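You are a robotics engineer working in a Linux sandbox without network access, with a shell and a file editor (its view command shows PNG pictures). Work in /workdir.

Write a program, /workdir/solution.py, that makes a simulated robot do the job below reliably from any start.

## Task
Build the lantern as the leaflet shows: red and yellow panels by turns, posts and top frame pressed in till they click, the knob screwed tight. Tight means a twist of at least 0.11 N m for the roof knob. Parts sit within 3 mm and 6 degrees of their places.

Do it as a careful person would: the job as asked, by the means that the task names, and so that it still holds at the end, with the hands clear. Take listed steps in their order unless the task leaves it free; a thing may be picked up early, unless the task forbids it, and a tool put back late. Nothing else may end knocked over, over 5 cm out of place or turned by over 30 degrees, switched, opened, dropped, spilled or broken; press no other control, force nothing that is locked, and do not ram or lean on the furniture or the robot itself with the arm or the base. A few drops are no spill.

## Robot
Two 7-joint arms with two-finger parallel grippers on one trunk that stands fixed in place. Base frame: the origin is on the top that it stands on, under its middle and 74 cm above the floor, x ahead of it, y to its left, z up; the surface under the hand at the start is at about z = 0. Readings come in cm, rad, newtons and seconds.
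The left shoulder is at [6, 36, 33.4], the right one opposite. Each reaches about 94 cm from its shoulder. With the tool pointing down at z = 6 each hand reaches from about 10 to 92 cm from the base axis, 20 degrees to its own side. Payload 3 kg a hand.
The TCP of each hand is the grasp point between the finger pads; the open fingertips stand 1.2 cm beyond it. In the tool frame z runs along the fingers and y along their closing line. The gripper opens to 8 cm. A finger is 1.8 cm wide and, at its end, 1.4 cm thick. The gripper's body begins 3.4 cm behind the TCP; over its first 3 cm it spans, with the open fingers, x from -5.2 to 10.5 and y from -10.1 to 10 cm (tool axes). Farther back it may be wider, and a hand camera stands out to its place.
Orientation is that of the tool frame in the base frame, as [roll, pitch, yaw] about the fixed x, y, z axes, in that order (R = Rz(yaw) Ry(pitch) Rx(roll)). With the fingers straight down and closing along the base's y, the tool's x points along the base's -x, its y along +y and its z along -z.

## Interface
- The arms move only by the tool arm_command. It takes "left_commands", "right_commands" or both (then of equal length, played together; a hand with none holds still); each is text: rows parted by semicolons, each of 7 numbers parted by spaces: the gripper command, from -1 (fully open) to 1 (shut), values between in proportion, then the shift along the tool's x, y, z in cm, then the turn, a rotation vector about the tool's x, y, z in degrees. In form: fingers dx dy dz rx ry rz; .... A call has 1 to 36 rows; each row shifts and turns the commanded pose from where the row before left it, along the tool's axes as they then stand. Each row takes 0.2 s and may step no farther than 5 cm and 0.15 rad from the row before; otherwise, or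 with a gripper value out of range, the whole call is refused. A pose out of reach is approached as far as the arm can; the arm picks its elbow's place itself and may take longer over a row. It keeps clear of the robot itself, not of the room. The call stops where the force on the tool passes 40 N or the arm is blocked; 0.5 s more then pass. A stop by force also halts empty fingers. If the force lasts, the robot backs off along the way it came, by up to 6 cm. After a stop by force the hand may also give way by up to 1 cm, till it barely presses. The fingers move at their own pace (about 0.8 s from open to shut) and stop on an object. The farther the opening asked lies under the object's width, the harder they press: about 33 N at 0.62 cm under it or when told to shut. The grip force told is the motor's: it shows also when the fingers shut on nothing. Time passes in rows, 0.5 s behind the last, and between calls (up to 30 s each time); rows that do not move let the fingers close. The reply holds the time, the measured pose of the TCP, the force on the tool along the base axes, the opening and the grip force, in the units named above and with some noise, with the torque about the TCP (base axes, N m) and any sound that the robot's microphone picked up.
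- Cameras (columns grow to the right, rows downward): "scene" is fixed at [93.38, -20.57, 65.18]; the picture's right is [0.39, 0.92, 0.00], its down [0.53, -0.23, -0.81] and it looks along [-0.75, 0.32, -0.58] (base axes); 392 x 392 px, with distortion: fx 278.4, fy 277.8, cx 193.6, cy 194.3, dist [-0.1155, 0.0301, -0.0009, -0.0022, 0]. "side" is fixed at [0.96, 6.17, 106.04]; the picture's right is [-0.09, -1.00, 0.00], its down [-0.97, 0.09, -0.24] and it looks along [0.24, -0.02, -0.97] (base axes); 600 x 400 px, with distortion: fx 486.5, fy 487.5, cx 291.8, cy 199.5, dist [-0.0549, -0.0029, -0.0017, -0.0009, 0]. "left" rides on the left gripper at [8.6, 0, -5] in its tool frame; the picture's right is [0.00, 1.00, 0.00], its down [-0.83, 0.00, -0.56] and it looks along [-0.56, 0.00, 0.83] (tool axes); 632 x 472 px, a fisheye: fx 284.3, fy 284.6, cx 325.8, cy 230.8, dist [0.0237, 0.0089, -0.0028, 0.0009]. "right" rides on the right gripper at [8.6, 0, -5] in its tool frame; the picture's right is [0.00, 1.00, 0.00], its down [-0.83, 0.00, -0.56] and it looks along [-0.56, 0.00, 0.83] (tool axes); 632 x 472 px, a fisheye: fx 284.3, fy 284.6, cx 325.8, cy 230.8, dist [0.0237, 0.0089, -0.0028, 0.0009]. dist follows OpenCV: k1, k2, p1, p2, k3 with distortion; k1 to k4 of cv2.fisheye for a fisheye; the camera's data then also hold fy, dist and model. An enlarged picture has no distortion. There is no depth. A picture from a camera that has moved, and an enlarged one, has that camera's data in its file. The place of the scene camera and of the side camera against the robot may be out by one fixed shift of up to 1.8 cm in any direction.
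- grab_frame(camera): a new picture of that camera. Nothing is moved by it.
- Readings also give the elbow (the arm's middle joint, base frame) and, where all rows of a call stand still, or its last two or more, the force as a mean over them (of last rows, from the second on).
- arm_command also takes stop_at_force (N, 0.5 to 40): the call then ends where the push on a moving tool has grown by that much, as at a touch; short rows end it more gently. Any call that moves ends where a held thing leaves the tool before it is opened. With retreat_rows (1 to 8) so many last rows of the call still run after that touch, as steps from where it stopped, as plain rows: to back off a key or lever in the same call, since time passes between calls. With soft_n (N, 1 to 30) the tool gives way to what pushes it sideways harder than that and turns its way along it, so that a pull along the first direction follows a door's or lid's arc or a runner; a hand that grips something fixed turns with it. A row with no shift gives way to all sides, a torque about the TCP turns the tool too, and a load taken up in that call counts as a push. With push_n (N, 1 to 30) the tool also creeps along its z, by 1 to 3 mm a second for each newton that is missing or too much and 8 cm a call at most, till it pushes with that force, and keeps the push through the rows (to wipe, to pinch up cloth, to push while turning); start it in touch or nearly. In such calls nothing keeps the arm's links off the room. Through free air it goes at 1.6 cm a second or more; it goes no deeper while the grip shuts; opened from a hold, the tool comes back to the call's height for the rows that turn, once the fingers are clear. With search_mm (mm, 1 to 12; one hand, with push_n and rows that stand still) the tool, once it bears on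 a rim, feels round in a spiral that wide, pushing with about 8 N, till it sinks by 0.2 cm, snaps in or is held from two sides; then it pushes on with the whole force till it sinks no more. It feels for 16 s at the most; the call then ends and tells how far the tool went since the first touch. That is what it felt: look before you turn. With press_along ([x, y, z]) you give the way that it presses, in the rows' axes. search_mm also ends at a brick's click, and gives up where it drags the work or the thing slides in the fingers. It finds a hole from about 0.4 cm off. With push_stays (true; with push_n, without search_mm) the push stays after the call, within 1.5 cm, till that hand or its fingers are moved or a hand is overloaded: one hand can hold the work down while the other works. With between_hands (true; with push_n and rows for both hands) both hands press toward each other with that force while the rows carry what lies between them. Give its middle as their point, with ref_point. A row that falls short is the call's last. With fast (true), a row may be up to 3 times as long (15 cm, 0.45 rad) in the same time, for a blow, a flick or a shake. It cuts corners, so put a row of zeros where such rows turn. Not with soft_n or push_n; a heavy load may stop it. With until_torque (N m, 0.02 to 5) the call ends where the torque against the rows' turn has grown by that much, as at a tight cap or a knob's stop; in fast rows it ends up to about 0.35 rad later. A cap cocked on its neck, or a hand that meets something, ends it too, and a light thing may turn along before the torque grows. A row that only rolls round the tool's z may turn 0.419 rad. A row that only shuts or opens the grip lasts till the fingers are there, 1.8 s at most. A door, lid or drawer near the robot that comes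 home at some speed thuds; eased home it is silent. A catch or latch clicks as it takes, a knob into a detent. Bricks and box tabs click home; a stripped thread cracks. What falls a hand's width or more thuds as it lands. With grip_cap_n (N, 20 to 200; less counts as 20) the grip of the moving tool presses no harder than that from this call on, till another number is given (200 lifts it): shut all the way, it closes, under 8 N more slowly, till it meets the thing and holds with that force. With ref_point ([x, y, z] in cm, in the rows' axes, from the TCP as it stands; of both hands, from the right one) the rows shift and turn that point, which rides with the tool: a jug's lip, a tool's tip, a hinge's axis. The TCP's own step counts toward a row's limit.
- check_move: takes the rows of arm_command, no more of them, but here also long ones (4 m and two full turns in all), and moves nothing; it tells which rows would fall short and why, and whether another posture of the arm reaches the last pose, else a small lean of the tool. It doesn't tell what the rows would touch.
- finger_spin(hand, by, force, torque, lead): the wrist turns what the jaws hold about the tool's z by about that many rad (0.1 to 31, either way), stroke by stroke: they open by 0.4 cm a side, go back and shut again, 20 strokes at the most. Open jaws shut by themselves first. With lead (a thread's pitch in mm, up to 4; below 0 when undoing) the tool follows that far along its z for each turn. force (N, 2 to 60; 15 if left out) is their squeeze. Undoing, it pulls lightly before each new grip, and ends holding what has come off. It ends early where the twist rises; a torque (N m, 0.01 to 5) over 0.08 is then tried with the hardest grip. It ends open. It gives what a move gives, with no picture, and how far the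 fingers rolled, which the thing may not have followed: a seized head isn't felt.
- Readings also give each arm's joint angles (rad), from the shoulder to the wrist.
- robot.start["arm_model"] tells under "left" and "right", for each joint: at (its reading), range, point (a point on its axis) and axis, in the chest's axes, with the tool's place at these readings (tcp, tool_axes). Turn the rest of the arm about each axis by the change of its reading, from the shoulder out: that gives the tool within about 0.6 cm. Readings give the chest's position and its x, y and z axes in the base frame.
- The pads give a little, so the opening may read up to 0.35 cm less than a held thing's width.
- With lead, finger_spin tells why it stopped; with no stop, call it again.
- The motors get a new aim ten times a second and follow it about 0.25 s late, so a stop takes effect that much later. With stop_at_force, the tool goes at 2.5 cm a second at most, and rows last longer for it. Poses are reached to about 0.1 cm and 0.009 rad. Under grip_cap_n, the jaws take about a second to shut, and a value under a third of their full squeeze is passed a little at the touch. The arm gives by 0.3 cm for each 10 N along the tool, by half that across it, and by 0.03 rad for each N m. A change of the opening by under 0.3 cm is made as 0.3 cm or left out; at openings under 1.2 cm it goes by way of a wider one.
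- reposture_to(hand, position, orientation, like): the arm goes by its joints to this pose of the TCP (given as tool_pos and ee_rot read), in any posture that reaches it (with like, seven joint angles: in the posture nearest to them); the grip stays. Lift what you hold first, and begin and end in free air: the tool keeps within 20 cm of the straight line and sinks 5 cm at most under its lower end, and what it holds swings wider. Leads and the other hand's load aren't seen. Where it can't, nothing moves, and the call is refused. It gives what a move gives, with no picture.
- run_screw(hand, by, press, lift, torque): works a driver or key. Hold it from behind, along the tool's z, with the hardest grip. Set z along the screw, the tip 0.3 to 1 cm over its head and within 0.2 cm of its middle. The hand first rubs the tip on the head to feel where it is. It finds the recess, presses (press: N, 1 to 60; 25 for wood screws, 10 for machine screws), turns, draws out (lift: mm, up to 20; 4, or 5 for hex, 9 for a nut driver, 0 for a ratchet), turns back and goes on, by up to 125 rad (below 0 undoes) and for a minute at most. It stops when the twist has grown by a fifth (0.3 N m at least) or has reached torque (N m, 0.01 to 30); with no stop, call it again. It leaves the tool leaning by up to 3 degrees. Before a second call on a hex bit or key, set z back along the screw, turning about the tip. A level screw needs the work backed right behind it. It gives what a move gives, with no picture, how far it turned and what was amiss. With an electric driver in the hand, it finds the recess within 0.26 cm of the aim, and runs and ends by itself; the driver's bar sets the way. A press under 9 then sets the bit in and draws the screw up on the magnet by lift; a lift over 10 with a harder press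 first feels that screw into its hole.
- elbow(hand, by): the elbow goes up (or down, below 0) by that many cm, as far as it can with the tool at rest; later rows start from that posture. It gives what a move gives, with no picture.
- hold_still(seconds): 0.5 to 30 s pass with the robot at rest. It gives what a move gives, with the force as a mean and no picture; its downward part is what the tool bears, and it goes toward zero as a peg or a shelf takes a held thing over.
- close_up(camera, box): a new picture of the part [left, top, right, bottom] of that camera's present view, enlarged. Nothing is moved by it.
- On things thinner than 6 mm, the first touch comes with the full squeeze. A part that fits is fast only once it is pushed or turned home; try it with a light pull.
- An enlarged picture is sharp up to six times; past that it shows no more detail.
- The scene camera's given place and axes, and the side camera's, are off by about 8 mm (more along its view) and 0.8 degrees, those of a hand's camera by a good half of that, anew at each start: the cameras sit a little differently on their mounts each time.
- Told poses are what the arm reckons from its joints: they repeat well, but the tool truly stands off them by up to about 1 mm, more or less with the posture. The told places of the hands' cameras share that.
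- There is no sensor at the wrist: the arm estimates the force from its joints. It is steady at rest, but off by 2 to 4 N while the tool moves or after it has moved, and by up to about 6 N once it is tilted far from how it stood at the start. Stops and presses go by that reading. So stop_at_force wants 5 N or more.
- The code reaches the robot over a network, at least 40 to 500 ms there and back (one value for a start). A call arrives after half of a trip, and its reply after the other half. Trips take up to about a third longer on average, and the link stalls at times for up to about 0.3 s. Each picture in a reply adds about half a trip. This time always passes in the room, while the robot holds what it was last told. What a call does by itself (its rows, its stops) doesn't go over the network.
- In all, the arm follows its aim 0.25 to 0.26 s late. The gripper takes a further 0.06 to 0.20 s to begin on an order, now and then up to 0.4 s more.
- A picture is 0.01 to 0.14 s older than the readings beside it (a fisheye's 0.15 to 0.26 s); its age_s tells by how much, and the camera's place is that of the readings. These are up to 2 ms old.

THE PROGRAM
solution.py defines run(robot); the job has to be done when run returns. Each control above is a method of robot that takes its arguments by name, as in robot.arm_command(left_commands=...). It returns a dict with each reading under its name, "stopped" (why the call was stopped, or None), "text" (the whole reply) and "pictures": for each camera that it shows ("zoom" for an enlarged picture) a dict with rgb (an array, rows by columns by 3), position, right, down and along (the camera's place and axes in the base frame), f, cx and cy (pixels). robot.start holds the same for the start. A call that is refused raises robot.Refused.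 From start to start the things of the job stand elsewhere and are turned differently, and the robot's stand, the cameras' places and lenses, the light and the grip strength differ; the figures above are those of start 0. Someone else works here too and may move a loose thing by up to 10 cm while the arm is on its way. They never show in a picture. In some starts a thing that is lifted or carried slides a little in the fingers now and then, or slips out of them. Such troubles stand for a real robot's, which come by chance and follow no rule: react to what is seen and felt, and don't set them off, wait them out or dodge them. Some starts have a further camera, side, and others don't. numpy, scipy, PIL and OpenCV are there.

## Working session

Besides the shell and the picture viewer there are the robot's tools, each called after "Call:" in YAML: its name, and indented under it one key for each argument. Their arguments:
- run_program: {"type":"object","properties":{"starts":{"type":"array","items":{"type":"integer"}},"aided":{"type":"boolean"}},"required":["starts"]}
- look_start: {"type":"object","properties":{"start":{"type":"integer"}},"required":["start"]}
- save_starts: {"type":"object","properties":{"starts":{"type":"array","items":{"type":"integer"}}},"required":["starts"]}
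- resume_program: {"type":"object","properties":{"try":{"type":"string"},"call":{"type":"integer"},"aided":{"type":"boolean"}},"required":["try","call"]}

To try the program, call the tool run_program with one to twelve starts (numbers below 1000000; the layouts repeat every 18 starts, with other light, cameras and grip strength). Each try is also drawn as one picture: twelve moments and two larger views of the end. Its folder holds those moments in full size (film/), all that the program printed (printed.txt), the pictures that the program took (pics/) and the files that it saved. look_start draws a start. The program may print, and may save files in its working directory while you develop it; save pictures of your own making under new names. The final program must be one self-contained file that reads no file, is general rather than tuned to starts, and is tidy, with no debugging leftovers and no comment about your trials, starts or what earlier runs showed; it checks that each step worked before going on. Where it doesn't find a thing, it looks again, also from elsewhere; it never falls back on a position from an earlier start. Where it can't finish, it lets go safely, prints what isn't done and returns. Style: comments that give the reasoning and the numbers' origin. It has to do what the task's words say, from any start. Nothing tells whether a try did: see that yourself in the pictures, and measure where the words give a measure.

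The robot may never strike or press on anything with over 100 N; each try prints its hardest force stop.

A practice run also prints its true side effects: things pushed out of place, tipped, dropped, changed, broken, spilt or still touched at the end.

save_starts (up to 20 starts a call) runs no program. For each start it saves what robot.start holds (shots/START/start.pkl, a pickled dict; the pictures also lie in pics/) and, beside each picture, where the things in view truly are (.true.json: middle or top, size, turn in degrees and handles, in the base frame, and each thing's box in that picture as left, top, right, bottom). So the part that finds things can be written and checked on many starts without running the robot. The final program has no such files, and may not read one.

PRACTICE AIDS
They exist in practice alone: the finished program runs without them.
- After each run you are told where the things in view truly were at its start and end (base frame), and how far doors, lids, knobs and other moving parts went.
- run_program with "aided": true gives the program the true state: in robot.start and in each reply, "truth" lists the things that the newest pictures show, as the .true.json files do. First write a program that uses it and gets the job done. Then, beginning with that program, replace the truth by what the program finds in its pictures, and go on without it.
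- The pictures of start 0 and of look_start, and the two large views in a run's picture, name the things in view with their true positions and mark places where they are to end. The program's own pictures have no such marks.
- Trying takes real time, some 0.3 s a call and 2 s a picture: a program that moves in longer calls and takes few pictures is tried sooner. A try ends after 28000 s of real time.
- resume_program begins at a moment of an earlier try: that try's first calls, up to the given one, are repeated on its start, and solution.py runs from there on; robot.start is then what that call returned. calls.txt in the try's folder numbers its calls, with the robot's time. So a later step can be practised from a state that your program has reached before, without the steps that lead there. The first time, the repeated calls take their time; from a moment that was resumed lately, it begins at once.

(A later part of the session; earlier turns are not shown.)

```bash
cd /workdir; cat src/6_planner.py
```

```text
# ------------------------------------------------------------------------------------------------
# Choosing arms, grips and routes
# ------------------------------------------------------------------------------------------------

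class Unfinished(Exception):
    """The job can't go on."""


class Setback(Exception):
    """A step went wrong, and is to be tried again after a new look."""


# One way to move a part: the arm, the tool's pose at the pick, the part's pose in the tool frame,
# the part's width and the jaws' opening, the part's pose at the goal, and its seat on the base
# (None if it is only set down).
Way = namedtuple("Way", "arm tool hold width opening goal seat")

LOOK_DISTANCE = 7.0     # a part is measured from this far before its grip
FINGER_ROOM = 0.6       # beside the part, for each open finger
CRUISE = 26.0           # at this height a held post passes over the standing ones, and the fingers over the knob


def in_the_open(pose):
    """Whether the hand is clear of the pedestals however it turns."""
    return pose[0, 3] > 28 or abs(pose[1, 3]) > 62


def crowding(gap, least, ample):
    """A cost that is 0 with an ample gap, rises to 3 at the least allowed, and is infinite below."""
    return np.where(gap < least, np.inf, 3 * np.clip((ample - gap) / (ample - least), 0, 1) ** 2)


def squared(pose):
    """A lying round part's pose, spun about its own axis till its y is level."""
    if abs(pose[2, 2]) > 0.9:
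        return pose
    level = unit(np.cross(UP, pose[:3, 2]))
    out = pose.copy()
    out[:3, :2] = np.c_[np.cross(level, pose[:3, 2]), level]
    return out


class Planner:
    def __init__(self, arms, table):
        self.arms, self.table = arms, table
        self.busy = set(arms)       # the arms that aren't parked

    def obstacles(self, *without):
        """Things that have been seen only from afar may stand 0.5 cm off."""
        return np.vstack([MAST, self.table.racks] + [thing.spheres + [0, 0, 0, 0.5 * (not thing.known)]
                                                     for thing in self.table.things if thing not in without])

    def costs(self, arm, tools, width, obstacles):
        """How awkward each tool pose is; infinite where it can't be taken."""
        costs = np.full(len(tools), np.inf)
        keep = np.flatnonzero((tools[:, 2, 2] < 0.1)
                              & (lowest(tools, width) > self.table.floor(tools[:, :3, 3]) - 0.03))
        if not len(keep):
            return costs
        strain, _, links = arm.postures(tools[keep])
        # The robot keeps its wrists about 18 cm from its pedestals' axes.
        clear = cdist(links[:, :3].reshape(-1, 3), PEDESTALS[:, :3]).reshape(len(keep), -1).min(1)
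        strain += 3 * np.clip((23 - clear) / 6, 0, 1.6) ** 2
        strain += crowding(pedestal_room(tools[keep]), -0.2, 2.5) + crowding(hand_gaps(tools[keep], width, PEDESTALS), 0.3, 1.5)
        strain += 0.04 * np.maximum(0, length(tools[keep, :2, 3] - arm.shoulder[:2]) - 45)
        keep, links, strain = (values[np.isfinite(strain)] for values in (keep, links, strain))
        if not len(keep):
            return costs
        tall = obstacles[obstacles[:, 2] > 4]
        room = (cdist(links.reshape(-1, 3), tall[:, :3]) - tall[:, 3]).min(1).reshape(len(keep), -1)
        room = np.minimum(room, links[..., 2] - 1.5).min(1) - 6.0       # the links' radius
        lean = np.arccos(np.clip(-tools[keep, 2, 2], -1, 1))
        costs[keep] = (strain + 1.0 * lean ** 2 + 1.0 * lean + crowding(room, 0.0, 5.0)
                       + crowding(hand_gaps(tools[keep], width, obstacles), 0.15, 1.3))
        return costs

    # ---- routes. A load is a (thing, way) pair, or None for an empty hand.

    def room_along(self, poses, load):
        """The least gap on a path for the hand and for its load."""
        poses = subdivided(poses, 3, 10)
        thing, way = load or (None, None)
        obstacles = np.vstack([self.obstacles(thing), PEDESTALS])
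        gaps = [hand_gaps(poses, way.width if load else OPEN, obstacles).min(), pedestal_room(poses).min() + 2]
        if load:
            gaps += [sphere_gap(moved_balls(pose @ way.hold, thing.kind.spheres), obstacles) for pose in poses]
        return min(gaps)

    def ways_out(self, arm, pose, height, load=None):
        """Paths from the pose up and out into the open, where the hand is free to turn; the
        roomiest first. Beside a pedestal the hand may have to rise only a little, or to back off
        along its fingers, so as to pass under the shoulder."""
        paths = []
        for rise, back in ((height, 0), (11, 0), (3, 9), (7, 0), (3, 4), (0, 4), (0, 0))[:5 if load else 7]:
            lifted = raised(pose, np.clip(height - pose[2, 3], 0, rise))
            clear = lifted @ shift(0, 0, -back)
            x, y, z = clear[:3, 3]
            outside = clear.copy()
            outside[:3, 3] = np.clip(x, 32, 52), arm.side * np.clip(arm.side * y, -18, 66), max(z, height)
            paths.append([lifted, clear, outside] if back else [lifted, outside])
            if in_the_open(pose) or height < CRUISE:
                return paths
        rooms = np.array([min(3.0, self.room_along(path, load)) for path in paths])
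        return [paths[k] for k in np.argsort(-rooms, kind="stable")[:4] if rooms[k] > min(0.8, rooms.max() - 0.1)]

    def routes(self, arm, start, goal, load=None):
        """Yields routes at the least height that keeps clear of everything on the way across."""
        roll = arm.reading("joint angles")[6] if np.allclose(start, arm.pose) else None

        def through(out, back):
            return [*out, *arm.swing(out[-1], back[-1], roll), *back[-2::-1], goal]

        if load:
            # It is carried low where there is room, so that it doesn't fall far if it slips out.
            thing, way = load
            hang = max(end[2, 3] - apply(end @ way.hold, thing.kind.spheres[:, :3])[:, 2].min() for end in (start, goal))
            for height in (height for height in (hang + 6.5, hang + 11.5) if height < CRUISE):
                path = through(*(self.ways_out(arm, end, height, load)[0] for end in (start, goal)))
                if self.room_along(path[:-1], load) > 1.5 and np.isfinite(
                        self.costs(arm, subdivided(path[:-1], 6, 20), way.width, self.obstacles(thing))).all():
                    yield path
                    break
        for height in (CRUISE, 32, 40):
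            outs, backs = (self.ways_out(arm, end, height, load) for end in (start, goal))
            if self.room_along([outs[0][-1], *arm.swing(outs[0][-1], backs[0][-1], roll)], load) > 2.0:
                break
        for out, back in itertools.islice(itertools.product(outs, backs), 8):
            yield through(out, back)

    def route(self, arm, goal, load=None):
        """The first route from where the arm stands that the robot confirms, or None."""
        return next((path for path in self.routes(arm, arm.pose, goal, load) if arm.reaches(path)), None)

    def withdraw(self, arm, height=CRUISE, load=None):
        """Takes the hand up into the open; if no other way is free, then back the way it came."""
        outs = self.ways_out(arm, arm.pose, height, load)
        out = next((out for out in outs if arm.reaches(out)), None)
        if out is None and arm.way_back and length(arm.way_back[0][:3, 3] - arm.pose[:3, 3]) < 10:
            out = arm.way_back
        arm.follow(out or outs[0])

    def untwist(self, arm, load=None):
        """Brings a wandered elbow back up. That swings the hand, so it is done high over the table."""
        self.withdraw(arm, 40, load)
        if arm.pose[2, 3] > 37:
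            pose = arm.pose if load else downward(heading(arm.pose[:3, 3] - arm.shoulder))
            pose[:3, 3] = 42, arm.pose[1, 3], 40
            arm.reposture(pose)
        note("UNTWIST", arm.name, describe(arm.pose), arm.reading("joint angles"))  #DEV

    def park(self, arm):
        """Swings the arm out to its own side, where it leaves the whole table to the other."""
        place = shift(14, 76 * arm.side, 38) @ downward(80 * arm.side)
        self.withdraw(arm, 38)
        if arm.pose[2, 3] > 35:
            arm.reposture(place)
        if not arm.is_at(place):
            self.travel(arm, place)
        self.busy.remove(arm)

    def use(self, arm):
        """Parks the other arm, and draws this one out of a tight place. Arms with a load stay."""
        for other in self.arms:
            if other is not arm and other in self.busy and not other.shut:
                self.park(other)
        if arm in self.busy and not arm.shut:
            if not in_the_open(arm.pose):
                self.withdraw(arm)
            if arm.twisted:
                note("twisted", arm.reading("joint angles"))  #DEV
                self.untwist(arm)

    def travel(self, arm, goal, load=None):
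        path = self.route(arm, goal, load)
        stopped = arm.follow(path) if path else "out of reach"
        if stopped == "out of reach":
            note("REPOSTURE", arm.link.readings["text"][:200])  #DEV
            self.untwist(arm, load)
            path = self.route(arm, goal, load)
            stopped = arm.follow(path) if path else stopped
        note("travel", arm.name, describe(goal), step_between(arm.pose, goal), stopped, "via z%.0f" % max(p[2, 3] for p in path or [goal]))  #DEV
        if stopped or not arm.is_at(goal):
            raise Setback(f"the {arm.name} arm didn't get through")
        outside = [k for k, pose in enumerate(path) if in_the_open(pose)]
        arm.way_back = [] if in_the_open(goal) else path[max(outside, default=0):][::-1]

    def go(self, arm, goal):
        self.use(arm)
        self.busy.add(arm)
        self.travel(arm, goal)

    def aside(self, arm, tool, step, held=None):
        """The tool pose moved by the level part of the step or by its opposite, whichever is easier."""
        sides = np.array([shift(*way * length(step) * unit(step * [1, 1, 0])) @ tool for way in (-1, 1)])
        costs = self.costs(arm, sides, OPEN, self.obstacles(held))
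        return sides[np.argmin(np.minimum(costs, 50) + 0.02 * length(sides[:, :3, 3] - arm.shoulder))]

    def overlooking(self, arm, tool, rise):
        """A leaning hand's camera looks past what lies under it. So that hand rises, to lift its
        load over the posts, and stands back till the lantern is well within its picture."""
        for back in range(0, 21, 3):
            pose = shift(*(rise * (back > 0) * UP - back * unit(tool[:3, 2] * [1, 1, 0]))) @ tool
            x, _, z = (inverse(pose) @ self.table.lantern.pose)[:3, 3] - arm.camera[:3, 3]
            if tool[2, 2] < -0.9 or 3 < np.degrees(np.arctan2(-x, z)) < 55:
                break
        return pose

    def first_reachable(self, options):
        """Goes to the cheapest of (cost, arm, tool pose) that the robot can reach; returns the arm."""
        for cost, arm, tool in sorted(options, key=lambda option: option[0])[:12]:
            self.use(arm)
            if np.isfinite(cost) and self.route(arm, tool):
                self.go(arm, tool)
                return arm
        raise Setback("no place to look from")

    def go_and_see(self, thing, earlier=(), holder=None):
        """Brings a hand camera to where it sees the thing freely, from another side than the earlier
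        views, and returns its arm. If one arm holds the thing, the other looks from its own side."""
        sight = unit(np.array([-0.35, 0.0, 1.0]))       # in the tool frame; it passes the fingers
        near = (24 if holder else 16) + np.ptp(thing.spheres[:, :3], axis=0).max()
        tools = np.array([downward(yaw, pitch) for yaw in range(0, 360, 30) for pitch in (-15, 0, 20, 45, 65)] * 2)
        distances = np.repeat([near, near + 10], len(tools) // 2)
        eyes = thing.middle - distances[:, None] * (tools[:, :3, :3] @ sight)
        tools[:, :3, 3] = eyes - tools[:, :3, :3] @ self.arms[0].camera[:3, 3]
        obstacles = np.vstack([self.obstacles(), holder.spheres if holder else NO_BALLS])
        blockers = np.vstack([self.obstacles(thing), PEDESTALS, holder.spheres if holder else NO_BALLS])
        blockers = blockers[length(blockers[:, :3] - thing.middle) < near + 20]
        costs = 12 * np.array([hidden(eye, thing.spheres[:, :3], blockers).mean() for eye in eyes])
        costs += 0.1 * (distances - near) + 10 * (1 - thing.kind.facing(thing.pose, eyes))
        costs += crowding(hand_gaps(tools, OPEN, obstacles), 2.5, 5.0)
        for view in earlier:
            costs += [0.15 * max(0, 40 - angle_between(eye - thing.middle, view.eye - thing.middle)) for eye in eyes]
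        if holder:
            costs[holder.side * (thing.middle[1] - tools[:, 1, 3]) < 12] = np.inf
        options = []
        for arm in (arm for arm in self.arms if arm is not holder):
            total = costs + self.costs(arm, tools, OPEN, obstacles) + (arm not in self.busy)
            options += [(cost, arm, tool) for cost, tool in zip(total, tools)]
        return self.first_reachable(options)

    # ---- grips and goals

    def picks(self, thing, *without):
        """Ways to take the thing, with their costs; they have no goal yet."""
        kind, obstacles = thing.kind, self.obstacles(thing, *without)
        if isinstance(kind, Panel) and abs(thing.pose[2, 1]) > 0.9:
            # A flat panel is only 0.3 cm thick, so the fingertips may touch what it lies on.
            obstacles[obstacles[:, 2] + obstacles[:, 3] < thing.middle[2] + 0.4, 3] -= 0.45
        pose, fallen = thing.pose if kind.period else squared(thing.pose), thing.pose[2, 2] < 0.9
        # A light part that lies free turns into line as the jaws close, so they may come askew.
        slews = (0, -15, 15, -30, 30) if kind in (KNOB, POST) and abs(pose[2, 2]) < 0.3 else (0,)
        # What lies on another thing may leave the fingertips only 0.3 cm to go past its middle.
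        depths = (np.inf, 0.3) if fallen and kind.small else (np.inf,)
        found = []
        for grip, slew, depth in itertools.product(kind.grips + (kind.spare_grips if fallen else []), slews, depths):
            opening = min(OPEN, max(1.4, grip.width + 2 * FINGER_ROOM + 0.06 * abs(slew)))
            turned = shift(*thing.middle) @ turn("z", slew) @ shift(*-thing.middle) @ pose
            spun = np.array([turned @ turn("z", spin) @ grip.frame for spin in grip.spins])
            tilts = np.array([downward(0, tilt) for tilt in range(-180, 180, 10 if in_the_open(pose) else 5)])
            tools = (spun @ tilts[:, None]).reshape(-1, 4, 4)
            # A low part is taken as deep as the top under it lets the fingertips go; a flat one
            # with the fingertips on that top.
            floor = self.table.floor(tools[:, :3, 3])
            floor += 0.15 * (tools[:, 2, 3] > floor + 0.4)
            if tools[0, 2, 3] - depth < floor[0] + 0.2 and np.isfinite(depth):
                continue
            lift = np.maximum(0, np.maximum(floor, tools[:, 2, 3] - depth) - lowest(tools, opening))
            tools[:, 2, 3] += lift
            slant = np.abs(tools[:, 2, 1])
            fits = np.flatnonzero((lift < 1.4) & (slant < (0.75 if kind.period else 0.35)) & (tools[:, 2, 2] < 0.1))
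            fits = fits[hand_gaps(tools[fits], opening, thing.spheres) > 0.1]
            if not len(fits):
                continue
            gaps = [hand_gaps(np.array([backed(tool, distance) for tool in tools[fits]]), opening, obstacles)
                    for distance in (2.0, 4.5, LOOK_DISTANCE)]
            on_the_way = crowding(np.min(gaps, axis=0), 0.15, 0.6)
            for arm in self.arms:
                costs = np.full(len(tools), np.inf)
                costs[fits] = self.costs(arm, tools[fits], opening, obstacles) + on_the_way
                costs += grip.cost + 5 * lift + 5 * slant + abs(slew) / 12 + 0.3 * (arm not in self.busy)
                for row in np.arange(len(tools)).reshape(len(tilts), -1):
                    found += [(costs[k], Way(arm, tools[k], inverse(tools[k]) @ turned, grip.width, opening, None, None))
                              for k in row[np.argsort(costs[row])[:4]] if np.isfinite(costs[k])]
        return found

    def goals(self, thing, seats):
        """Where the thing may go: groups of (cost, pose, seat), the cheapest first in each.
        Setting it down for a new grip costs extra."""
        kind, extra = thing.kind, 6.0 + 6 * thing.set_down
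        spots = self.free_spots(thing) if kind.small else []
        upright = self.stand_goals(thing) if kind in self.table.stands else self.upright_goals(thing, spots)
        # A panel is laid down again only once it can then be stood up.
        lying = [] if seats and self.at_rack_end(thing) else self.lying_goals(thing, spots)
        groups = [[(extra + cost, pose, None) for cost, pose in sorted(group, key=lambda goal: goal[0])]
                  for group in (upright, lying)]
        return [group for group in ([(0.0, self.table.lantern.pose @ seat, seat) for seat in seats], *groups) if group]

    def at_rack_end(self, thing):
        """A panel that lies flat is stood up by a hand that leans far, and that has room only at
        the rack's far end. Returns what stands there, if the thing is such a panel."""
        if isinstance(thing.kind, Panel) and not self.table.racked(thing):
            end = max(self.table.stands[thing.kind], key=lambda stand: stand[0, 3])
            return next((other for other in self.table.things if self.table.racked(other)
                         and length(other.pose[:3, 3] - end[:3, 3]) < 1.2), None)
        return None

    def stand_goals(self, thing):
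        """The rack's free places. Those farthest from the robot leave the most grips open."""
        stands, others = sorted(self.table.stands[thing.kind], key=lambda stand: -stand[0, 3]), self.table.spheres()
        if self.table.racked(thing) and any(other.pose[2, 2] < 0.9 for other in self.table.of(RED) + self.table.of(YELLOW)):
            del stands[0]       # kept for the fallen panel
        free = [stand for stand in stands if sphere_gap(moved_balls(stand, thing.kind.spheres), others) > 0.3]
        return [(0.7 * k, stand) for k, stand in enumerate(free)]

    def upright_goals(self, thing, spots):
        """Standing it on a free spot is of use if it doesn't stand now, or stands elsewhere. The
        knob rights itself from 20 degrees, as it would tip only from 33."""
        leans = [(0, 0)] + [(lean, yaw) for lean in (10, 20) for yaw in ALL_ROUND if thing.kind is KNOB]
        return [(lean / 10, shift(*spot) @ shift(0, 0, 0.86 * np.sin(np.radians(lean))) @ turn("z", yaw) @ turn("y", lean))
                for spot in spots if thing.pose[2, 2] < 0.9 or length((spot - thing.middle)[:2]) > 10
                for lean, yaw in leans]

    def lying_goals(self, thing, spots):
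        """What is upside down has to lie first; anything else is laid down only as a last resort.
        It is laid so that a hand that leans over its top end by 45 degrees can take it up again."""
        kind, rise = thing.kind, thing.pose[2, 2]
        if rise > 0.9 and kind not in self.table.stands:
            return []
        poses = [shift(*spot) @ turn("z", yaw) @ kind.centred(rest)
                 for spot in spots for yaw in range(0, 360, 30) for rest in kind.rests[1:]]
        poses = [pose for pose in poses if length(pose[:3, 3] - thing.pose[:3, 3]) > 4 or pose[:3, 2] @ thing.pose[:3, 2] < 0.7]
        if not poses:
            return []
        tools = np.array([shift(*(pose @ kind.grips[0].frame)[:2, 3], max(pose[2, 3], self.table.floor(pose[None, :3, 3])[0] + 1.6))
                          @ downward(heading(pose[:3, 2]), 45) for pose in poses])
        obstacles, rack = self.obstacles(thing), self.table.stands.get(kind)
        costs = np.min([self.costs(arm, tools, 5.6, obstacles) for arm in self.arms
                        if not rack or arm.side * rack[0][1, 3] > 0], axis=0)       # the one that reaches the rack
        costs += 4 if rise < -0.5 else 10 + 8 * max(rise, 0)
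        return [(cost, pose) for cost, pose in zip(costs, poses)
                if np.isfinite(cost) and sphere_gap(moved_balls(pose, kind.spheres), obstacles) > 1]

    def free_spots(self, thing):
        """The roomiest flat spot before each arm and between the two, not so near to an arm that
        its elbow would have to fold."""
        spots = self.table.spots((16, 47), (-54, 55), 3)
        spots = spots[length(np.abs(spots[:, :2]) - self.arms[0].shoulder[:2]) > 30]
        obstacles = self.obstacles(thing)
        room = cdist(spots[:, :2], obstacles[:, :2]) - obstacles[:, 3]
        merit = np.minimum(room.min(1), 7) + 0.3 * np.minimum(room[:, obstacles[:, 2] > 3].min(1), 20)
        merit -= 0.05 * length(np.abs(spots[:, :2]) - (40, 25))
        best = [np.argmax(np.where(np.abs(spots[:, 1] - y) <= 18, merit, -np.inf)) for y in (-36, 0, 36)]
        return [spots[k] for k in best if room[k].min() > 4]

    def places(self, thing, way, goals):
        """The way completed by each of the best goals of a group, with their costs."""
        kind, options = thing.kind, []
        spins = np.array([turn("z", spin) for spin in range(0, 360, kind.period or 15)])
        for cost, pose, seat in goals:
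            # The jaws have to open level, or one of them would shove the part.
            slant = np.abs((pose @ spins @ inverse(way.hold))[:, 2, 1])
            level = slant < min(0.2, slant.min() + 0.03)
            options += [(cost, pose @ spin, None if seat is None else seat @ spin) for spin in spins[level]]
        if not options:
            return []
        poses = np.array([pose for _, pose, _ in options])
        tools = poses @ inverse(way.hold)
        # The fingertips have to stay above the top. A part that is laid down may fall the last bit.
        lift = np.maximum(0, 0.1 + self.table.floor(tools[:, :3, 3]) - lowest(tools, way.width))
        poses[:, 2, 3] += lift
        costs = self.costs(way.arm, poses @ inverse(way.hold), max(1.4, way.width + 2 * FINGER_ROOM), self.obstacles(thing))
        costs += [cost for cost, _, _ in options] + np.where(lift > 1.1 * (poses[:, 2, 2] < 0.5), np.inf, 3 * lift)
        if kind is KNOB and options[0][2] is not None:
            costs[tools[:, 2, 2] > -0.996] = np.inf       # it is screwed on by turning about the tool's axis
        return [(costs[k], way._replace(goal=poses[k], seat=options[k][2]))
                for k in np.argsort(costs)[:4] if np.isfinite(costs[k])]

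    def approach(self, way):
        """A path to the way's pick that the robot confirms, or None."""
        self.use(way.arm)
        paths = (path + [way.tool] for path in self.routes(way.arm, way.arm.pose, backed(way.tool, LOOK_DISTANCE)))
        return next((path for path in paths if way.arm.reaches(path)), None)

    def delivers(self, thing, way, approach):
        """Whether the robot can go on from the end of the approach to the way's goal."""
        paths = self.routes(way.arm, approach[-1], way.goal @ inverse(way.hold), (thing, way))
        return any(way.arm.reaches(approach + path) for path in paths)

    def choose(self, thing, seats):
        """The cheapest way to move the thing that the robot confirms, or None. Goals are worked out
        only for the picks that come to the front of the queue."""
        groups, order = self.goals(thing, seats), itertools.count()
        queue = [(cost + goals[0][0], next(order), 0, way, goals) for cost, way in self.picks(thing) for goals in groups]
        heapq.heapify(queue)
        refused = []        # tool poses that the robot can't reach; those like them are put off
        while queue and len(refused) < 40:
            cost, _, delay, way, goals = heapq.heappop(queue)
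            arm, ends = way.arm, [way.tool] + ([] if way.goal is None else [way.goal @ inverse(way.hold)])
            apart = [length(step_between(end, pose) * [0.1, 0.1, 0.1, 1, 1, 1])
                     for other, pose in refused + 3 * thing.failed if other is arm for end in ends]
            doubt = 0.7 * sum(gap < 0.45 for gap in apart)
            if min(apart, default=1) < 1e-6:
                continue
            if doubt > delay:
                heapq.heappush(queue, (cost + doubt - delay, next(order), doubt, way, goals))
            elif way.goal is None:
                for extra, whole in self.places(thing, way, goals):
                    heapq.heappush(queue, (cost - goals[0][0] + extra, next(order), delay, whole, None))
            else:
                approach = self.approach(way)
                if approach and self.delivers(thing, way, approach):
                    note("WAY", round(cost, 1), arm.name, describe(way.tool), "->", describe(ends[1]), way.seat is not None, way.width)  #DEV
                    return way
                note(" way?", round(cost, 1), arm.name, describe(way.tool), "->", describe(ends[1]), bool(approach), arm.link.readings["text"][:170])  #DEV
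                refused.append((arm, ends[bool(approach)]))
        return None

    def in_the_way(self, thing):
        """A small part that has to move before the thing can, or None."""
        others = [other for other in self.table.things if other is not thing and other.kind.small]
        if self.at_rack_end(thing):
            return self.at_rack_end(thing)
        options = []
        for cost, way in sorted(self.picks(thing, *others), key=lambda option: option[0])[:80]:
            path = np.array([backed(way.tool, distance) for distance in (0, 3.5, LOOK_DISTANCE)])
            blocking = [other for other in others if hand_gaps(path, way.opening, other.spheres).min() < 0.7]
            if blocking:
                options.append((cost + 5 * len(blocking), way, blocking))
        for _, way, blocking in sorted(options, key=lambda option: option[0])[:20]:
            if self.approach(way):
                return min(blocking, key=lambda other: length(other.middle - thing.middle))
        return None

    def still_fits(self, thing, way):
        """Whether the hand has room at the goal with the hold as it has turned out."""
        tool = way.goal @ inverse(way.hold)
        return np.isfinite(self.costs(way.arm, tool[None], way.width + 0.4, self.obstacles(thing))[0])

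    def choose_again(self, thing, way, seats):
        """A new goal for a thing that has shifted in the fingers."""
        options = [option for goals in self.goals(thing, seats) for option in self.places(thing, way, goals)]
        for _, whole in sorted(options, key=lambda option: option[0]):
            if self.delivers(thing, whole, [way.arm.pose]):
                return whole
        return None
```

```bash
cd /workdir; sed -n 1,330p src/7_job.py
```

```text
# ------------------------------------------------------------------------------------------------
# Looking
# ------------------------------------------------------------------------------------------------

CONFIRMED = 0.45    # share of edges; true fits reach 0.65 to 0.95
CERTAIN = 0.78      # no false fit reaches this share

# How far a part may be off in the fingers (tool axes; cm, rad) if it has stayed put, and if it has slid.
STAYED = np.r_[0.12, 0.06, 0.1, np.radians([0.4, 1.2, 1.5])]
SLID = np.r_[0.5, 0.06, 0.7, np.radians([0.4, 6, 4])]

# Tool poses (x, y, z, yaw) from which the left camera overlooks the table; the right one's are
# their mirror images. The first three are always taken; the others serve a wider search.
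OUTLOOKS = [(38, 34, 36, -15), (38, 29, 36, -90), (34, 24, 36, -175),
            (52, 44, 32, -170), (29, 54, 34, -10), (32, 10, 30, -180), (52, 14, 36, -150)]


class Eyes:
    """Finds and measures things with the hand cameras, and keeps the table up to date."""

    def __init__(self, arms, table, planner):
        self.arms, self.table, self.planner = arms, table, planner

    def robot_parts(self, arm):
        """What of the robot may stand in this arm's pictures, besides its own fingers."""
        return np.vstack([PEDESTALS, MAST] + [other.spheres for other in self.arms if other is not arm])

    def glance(self, arm, load=NO_BALLS):
        view = arm.glance(np.vstack([self.robot_parts(arm), load]))
        if arm.table is not None:
            view.colours = colour_maps(view, arm.table)
        return view

    def zoom(self, arm, spheres, margin=0.5):
        corners = spheres[:, None, :3] + (spheres[:, None, 3:] + margin) * np.vstack([np.eye(3), -np.eye(3)])
        view = arm.zoom(corners.reshape(-1, 3), self.robot_parts(arm))
        view.colours = colour_maps(view, arm.table)
        return view

    def measure(self, kind, pose, views, sigma, without, load=NO_BALLS, frame=None):
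        """Fits a pose, leaving out the edges that the load and all things but one hide."""
        spheres = np.vstack([self.table.spheres(without), load])
        spheres = spheres[length(spheres[:, :3] - pose[:3, 3]) < 35] * [1, 1, 1, 0.85]
        found, fit = fit_pose(kind, pose, views, sigma, spheres, frame)
        overlay(kind, pose, found, fit, views, sigma, spheres, "" if frame is None else "framed")  #DEV
        return found, fit

    def outlook(self, arm, x, y, z, yaw):
        self.planner.go(arm, shift(x, y * arm.side, z) @ downward(yaw * arm.side))
        arm.rest()
        return self.glance(arm)

    def survey(self):
        """Finds everything, and calibrates the cameras on the way."""
        for arm in self.arms:
            arm.follow([raised(arm.pose, max(0, 37 - arm.pose[2, 3]))])
        views = {}
        for arm in self.arms:
            views[arm] = [self.outlook(arm, *place) for place in OUTLOOKS[:3]]
            arm.table = table_chroma(views[arm])
            for view in views[arm]:
                view.colours = colour_maps(view, arm.table)
        every = [view for arm in self.arms for view in views[arm]]
        self.find_large_things(every)
        for arm in reversed(self.arms):
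            self.calibrate(arm)
            for view in views[arm]:
                view.remount(arm.mount)
        base = self.table.lantern.pose
        self.find_large_things(every)
        self.table.lantern.pose, self.table.lantern.known = base, True
        self.table.read_racks(every)
        for kind in (HOLDER, KNOB, CANDLE):
            pose, score = self.table.find(kind, every, rests=kind.rests[:2 if kind is KNOB else 1])
            note("found", kind.name, describe(pose), score)  #DEV
            self.table.things.append(Thing(kind, pose))

    def find_large_things(self, views):
        """The trays lie to either side and the leaflet at the back, all squarely to the robot."""
        self.table.things, square, base = [], (-10, 0, 10), Lantern()
        for kind, area, yaws in ((TRAY, [(15, 55), (0, 55)], square), (TRAY, [(15, 55), (-55, 0)], square),
                                 (LEAFLET, [(50, 90), (-30, 30)], square), (ROOF, Table.AREA, None),
                                 (base, Table.AREA, None), (FRAME, Table.AREA, None)):
            pose, score = self.table.find(kind, views, area, kind.rests[:1], yaws)
            note("found", kind.name, describe(pose), score)  #DEV
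            if score < SEEN / 2:
                raise Setback(f"the {kind.name} wasn't found")
            self.table.things.append(Thing(kind, pose, known=kind in (TRAY, LEAFLET)))
        self.table.lantern = self.table.of(base)[0]

    def calibrate(self, arm):
        """Finds how the camera truly sits on the hand, from the base seen from four sides.

        The base's height is known. A mount error moves the base's apparent place round with the
        hand's yaw, and the far picture tells an error of angle from one of place."""
        base, views, apparent = self.table.lantern, [], []
        for yaw, height, aside in ((-180, 20, (2, 0)), (-90, 14, (0, 0)), (-90, 34, (0, 22)), (0, 17, (-3, 0))):
            x, y = base.pose[:2, 3]
            self.planner.go(arm, shift(x + aside[0], y + aside[1] * arm.side, height) @ downward(yaw * arm.side))
            arm.rest()
            view = self.zoom(arm, base.spheres, 1.5)
            pose, _ = self.table.search(BASE, [view], base).refine(base.pose[None], spread(0.8, 0.5, 0, 3))
            pose, fit = self.measure(BASE, pose, [view], spread(0.4, 0.8, 0.5, 2), base)
            if fit.share < CONFIRMED:
                raise Setback("the base isn't where it was seen")
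            views.append(view)
            apparent.append(pose)

        def placing(values, view):
            return (inverse(view.told @ nudged(np.eye(4), values[:6]))
                    @ nudged(base.pose, [*values[6:8], 0, 0, 0, values[8]]))

        def misses(values):
            holes = circle(6, 2.25, 6)
            return np.concatenate([values / doubt] + [
                (view.pixels(apply(placing(values, view), holes)) - view.project(apply(pose, holes))).ravel()
                for view, pose in zip(views, apparent)])

        doubt = np.r_[spread(0.6, 0.6, 0.5, 0.5), 2, 2, 0.1]
        rough = least_squares(misses, np.zeros(9)).x
        fit = fit_edges(BASE, views, lambda step, view: placing(rough + step, view),
                        np.r_[spread(0.1, 0.1, 0.25, 0.25), 0.1, 0.1, 0.01])
        values = rough + fit.step
        note("mount", arm.name, values, fit.share, fit.doubt)  #DEV
        if fit.share < 0.65:
            raise Setback("the base moved while the camera was calibrated")
        arm.mount = values[:6]
        base.pose = nudged(base.pose, [*values[6:8], 0, 0, 0, values[8]])

    def inspect(self, thing):
        """Measures a thing from two sides, or more if need be, and notes whether it is there.
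        Returns the whole pictures."""
        wholes, zooms = [], []
        for _ in range(4):
            arm = self.planner.go_and_see(thing, wholes)
            arm.rest()
            if self.table.racked(thing) and not wholes and self.sight_loose(arm, thing):
                break
            wholes.append(self.glance(arm))
            if self.table.seek(thing, wholes, around(thing.middle)):
                search = CloseSearch(thing, wholes, self.table)
                candidates = search.candidates()
                thing.found_at(candidates[0][0])
                zooms.append(self.zoom(arm, thing.spheres, 2.0))
                enough = CERTAIN if len(zooms) == 2 else 0.65
                if len(zooms) > 1 and self.identify(thing, zooms, search, candidates) > enough:
                    break
            elif len(wholes) > 1:       # from one side alone, it may be hidden or edge-on
                break
        return wholes

    def identify(self, thing, zooms, search, candidates):
        """Finds how the thing lies. Colours leave some of that open, so the likely poses are tried
        on the edges in turn. Returns the share of them that the pictures confirm."""
        kind, fits = thing.kind, []

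        def merit(entry):
            # A part seldom comes to stand on its head.
            pose, fit = entry
            return fit.count * fit.share * (1 if pose[2, 2] > -0.5 else 0.85)

        for start, sigma in candidates:
            middle = shift(*Thing(kind, start).middle)
            fits += [self.measure(kind, start @ twin, zooms, sigma, thing, frame=middle)
                     for twin in (STANDING, *kind.twins)]
            pose, fit = max(fits, key=merit)
            if fit.share > CERTAIN:
                break
        thing.found_at(pose)
        thing.known = fit.share > CONFIRMED and search.scores(pose[None])[0] > SEEN
        note("identify", kind.name, describe(pose), fit.share, search.scores(pose[None])[0], "#%d" % _N[0])  #DEV
        return fit.share

    def locate(self, thing):
        """Looks where the thing should be, then over the whole table from more and more places.
        Returns whether it was found."""
        places = [(arm, place) for place in OUTLOOKS for arm in self.arms]
        places.sort(key=lambda entry: entry[0].side * thing.middle[1] < 0)
        if thing.perch is not None and self.sight_perched(thing):
            return True
        views = self.inspect(thing)
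        while places and not thing.known:
            views += [self.outlook(arm, *place) for arm, place in places[:3]]
            del places[:3]
            if self.table.seek(thing, views, Table.AREA):
                views += self.inspect(thing)
        return thing.known

    def sight_perched(self, thing):
        """Whether a part that fell over its seat has stayed there, in it or askew on it."""
        kind, seated, fallen, wholes, zooms = thing.kind, thing.perch, thing.pose, [], []
        thing.pose = seated
        for _ in range(2):
            arm = self.planner.go_and_see(thing, wholes)
            arm.rest()
            wholes.append(self.glance(arm))
            zooms.append(self.zoom(arm, thing.spheres, 2.0 if kind.small else 5.0))
        search = self.table.search(kind, wholes, thing, self.table.lantern)
        starts = [seated, raised(seated, kind.fitting.depth)]
        starts += [search.refine(starts[1][None], spread(2, 1, 10, 15), 10)[0] for _ in range(3)]
        pose, fit = max((self.measure(Upper(kind, kind.fitting.depth * kind.small), start, zooms, spread(0.3, 0.3, 3, 3), thing)
                         for start in starts), key=lambda entry: entry[1].share * entry[1].count)
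        note("perched", kind.name, describe(pose), fit.share, fit.count)  #DEV
        thing.known, thing.perch = fit.share > 0.65 and fit.count > 30, None
        thing.pose = pose if thing.known else fallen
        return thing.known

    def sight_loose(self, arm, thing):
        """Takes the thing's pose as this arm's own camera has it; returns whether it is there."""
        kind = thing.kind
        view = self.zoom(arm, thing.spheres, 1.0)
        if self.table.racked(thing):
            # It can lean a little in its stand, a panel only sideways.
            sigma = np.r_[0.35, 0.35, 0.05, np.radians([1.5, 0.3 if kind.period else 1.5, 1.5])]
            pose, fit = self.measure(Upper(kind, 1.7), thing.pose, [view], sigma, thing)
        else:
            pose, fit = self.measure(kind, thing.pose, [view], spread(0.25, 0.05, 0.5, 2), thing)
        thing.known = fit.share > CONFIRMED
        if thing.known:
            thing.pose = pose
        return thing.known

    def sight_hold(self, arm, thing, hold, doubtful):
        """The held part's pose in the tool frame. The jaws centre it, but it may have slid along
        them. From the hand's own camera a slide can look like a tilt, so when in doubt the other
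        hand's camera looks too."""
        kind, tool = thing.kind, arm.pose
        held = Thing(kind, tool @ hold)
        views = [self.zoom(arm, held.spheres)]
        pose, fit = self.measure(kind, held.pose, views, STAYED, thing, frame=tool)
        if fit.share < CERTAIN or doubtful:
            views = [self.zoom(arm, held.spheres, 2.0)] + self.sight_from_beside(arm, held)
            fits = [self.measure(kind, held.pose, views, STAYED, thing, frame=tool)]
            fits += [self.measure(kind, raised(held.pose, -drop), views, SLID, thing, frame=tool) for drop in (0, 1.5)]
            slid = max(fits[1:], key=lambda entry: entry[1].share)
            pose, _ = slid if slid[1].share > max(fits[0][1].share + 0.05, CONFIRMED) else fits[0]
        return inverse(tool) @ pose

    def sight_from_beside(self, holder, thing):
        """The other hand's picture of a held thing, in a list; that is empty if it can't get one."""
        try:
            arm = self.planner.go_and_see(thing, holder=holder)
            arm.rest()
            views = [self.zoom(arm, thing.spheres, 2.5)]
        except Setback:
            views = []
        self.planner.use(holder)
        return views

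    def sight_lantern(self, arm, held, load):
        """Measures the lantern afresh, since it stands loose and each push may shift it."""
        lantern = self.table.lantern
        spheres = lantern.spheres
        view = self.zoom(arm, spheres[spheres[:, 2] > lantern.kind.shown[0][1][2, 3]])
        pose, fit = self.measure(lantern.kind, lantern.pose, [view], spread(0.2, 0.08, 0.2, 1.5), held, load)
        lantern.known = fit.share > CONFIRMED and fit.count > 25
        if not lantern.known:
            pose, score = self.table.find(lantern.kind, [self.glance(arm, load)], around(lantern.middle),
                                          without=[lantern, held])
            note("lantern?", describe(pose), score)  #DEV
            if score < SEEN:
                return
        lantern.found_at(pose)

    def sight_seated(self, arm, thing):
        """The pose of a part that has been let go in its seat, or None if it isn't there."""
        kind, sunk = thing.kind, thing.kind.fitting.depth * (thing.pose[2, 3] < BASE.top)
        sigma = np.r_[0.1, 0.05, 0.1, np.radians([3, 0.3, 0.5])] if kind.period else spread(0.12, 0.25, 1, 1)
        pose, fit = self.measure(Upper(kind, sunk), thing.pose, [self.zoom(arm, thing.spheres)], sigma, thing)
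        return pose if fit.share > CONFIRMED and length(pose[:3, 3] - thing.pose[:3, 3]) < 0.6 else None


# ------------------------------------------------------------------------------------------------
# Handling
# ------------------------------------------------------------------------------------------------

# The knob sinks 0.64 cm on a thread of 1 mm pitch. It is twisted to twice the 0.11 N m asked for,
# as the wrist's torque is known only to about 0.1 N m.
THREAD_DEPTH, THREAD_TURN, TWIST = 0.64, 2150, 0.22
STROKE = 238        # degrees; as far as the wrist rolls between its end stops


class Builder:
    def __init__(self, robot):
        self.link, self.table = Link(robot), Table()
        self.arms = [Arm(self.link, "left"), Arm(self.link, "right")]
        self.planner = Planner(self.arms, self.table)
        self.eyes = Eyes(self.arms, self.table, self.planner)
        self.held = None        # the way of the part that is in a hand

    def pick(self, thing, way):
        """Takes the thing up. Its pose stays that of the place it came from."""
        arm, kind = way.arm, thing.kind
        arm.fingers = -1.0
        look, before = backed(way.tool, LOOK_DISTANCE), thing.pose
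        if kind.facing(before, (look @ arm.camera)[:3, 3]) < 0.5:
            look = self.planner.aside(arm, look, 5 * before[:3, 1])
        self.planner.go(arm, look)
        arm.rest()
        if not self.eyes.sight_loose(arm, thing):
            raise Setback(f"the {kind.name} isn't where it was")
        tool = thing.pose @ inverse(before) @ way.tool
        if self.table.racked(thing):
            self.table.remember_stand(thing)
        arm.fingers = 1 - way.opening / 4
        arm.follow([backed(tool, LOOK_DISTANCE), backed(tool, 4.5)], stop_at_force=12)
        arm.settle(backed(tool, 4.5), 0.08)
        arm.follow([tool], stop_at_force=12)
        if length(arm.pose[:3, 3] - tool[:3, 3]) > 0.35:
            raise Setback(f"the hand met something on its way to the {kind.name}")
        arm.settle(tool, 0.08)
        if isinstance(kind, Panel) and abs(thing.pose[2, 1]) > 0.9:
            arm.follow([raised(tool, -0.5)], stop_at_force=6)       # lying flat, it needs all the hold there is
        off = (inverse(arm.pose) @ tool)[:3, 3] * [1, 0, 1]
        arm.set_width(0)
        note("gripped", kind.name, arm.width, off)  #DEV
        if not max(0.12, way.width - 0.45) < arm.width < way.width + 0.5:
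            arm.set_width(way.opening)
            thing.fell_at(thing.middle)
            raise Setback(f"the {kind.name} wasn't caught")
        thing.pose = tool @ way.hold
        self.held = way._replace(hold=shift(*off) @ way.hold)

    def check_hold(self, thing):
        """Raises a setback if the part has slipped out. It is then sought under the hand."""
        way, kind = self.held, thing.kind
        if way.arm.width < 0.5 * way.width:
            self.held, way.arm.fingers = None, -1.0
            thing.fell_at(Thing(kind, way.arm.pose @ way.hold).middle)
```

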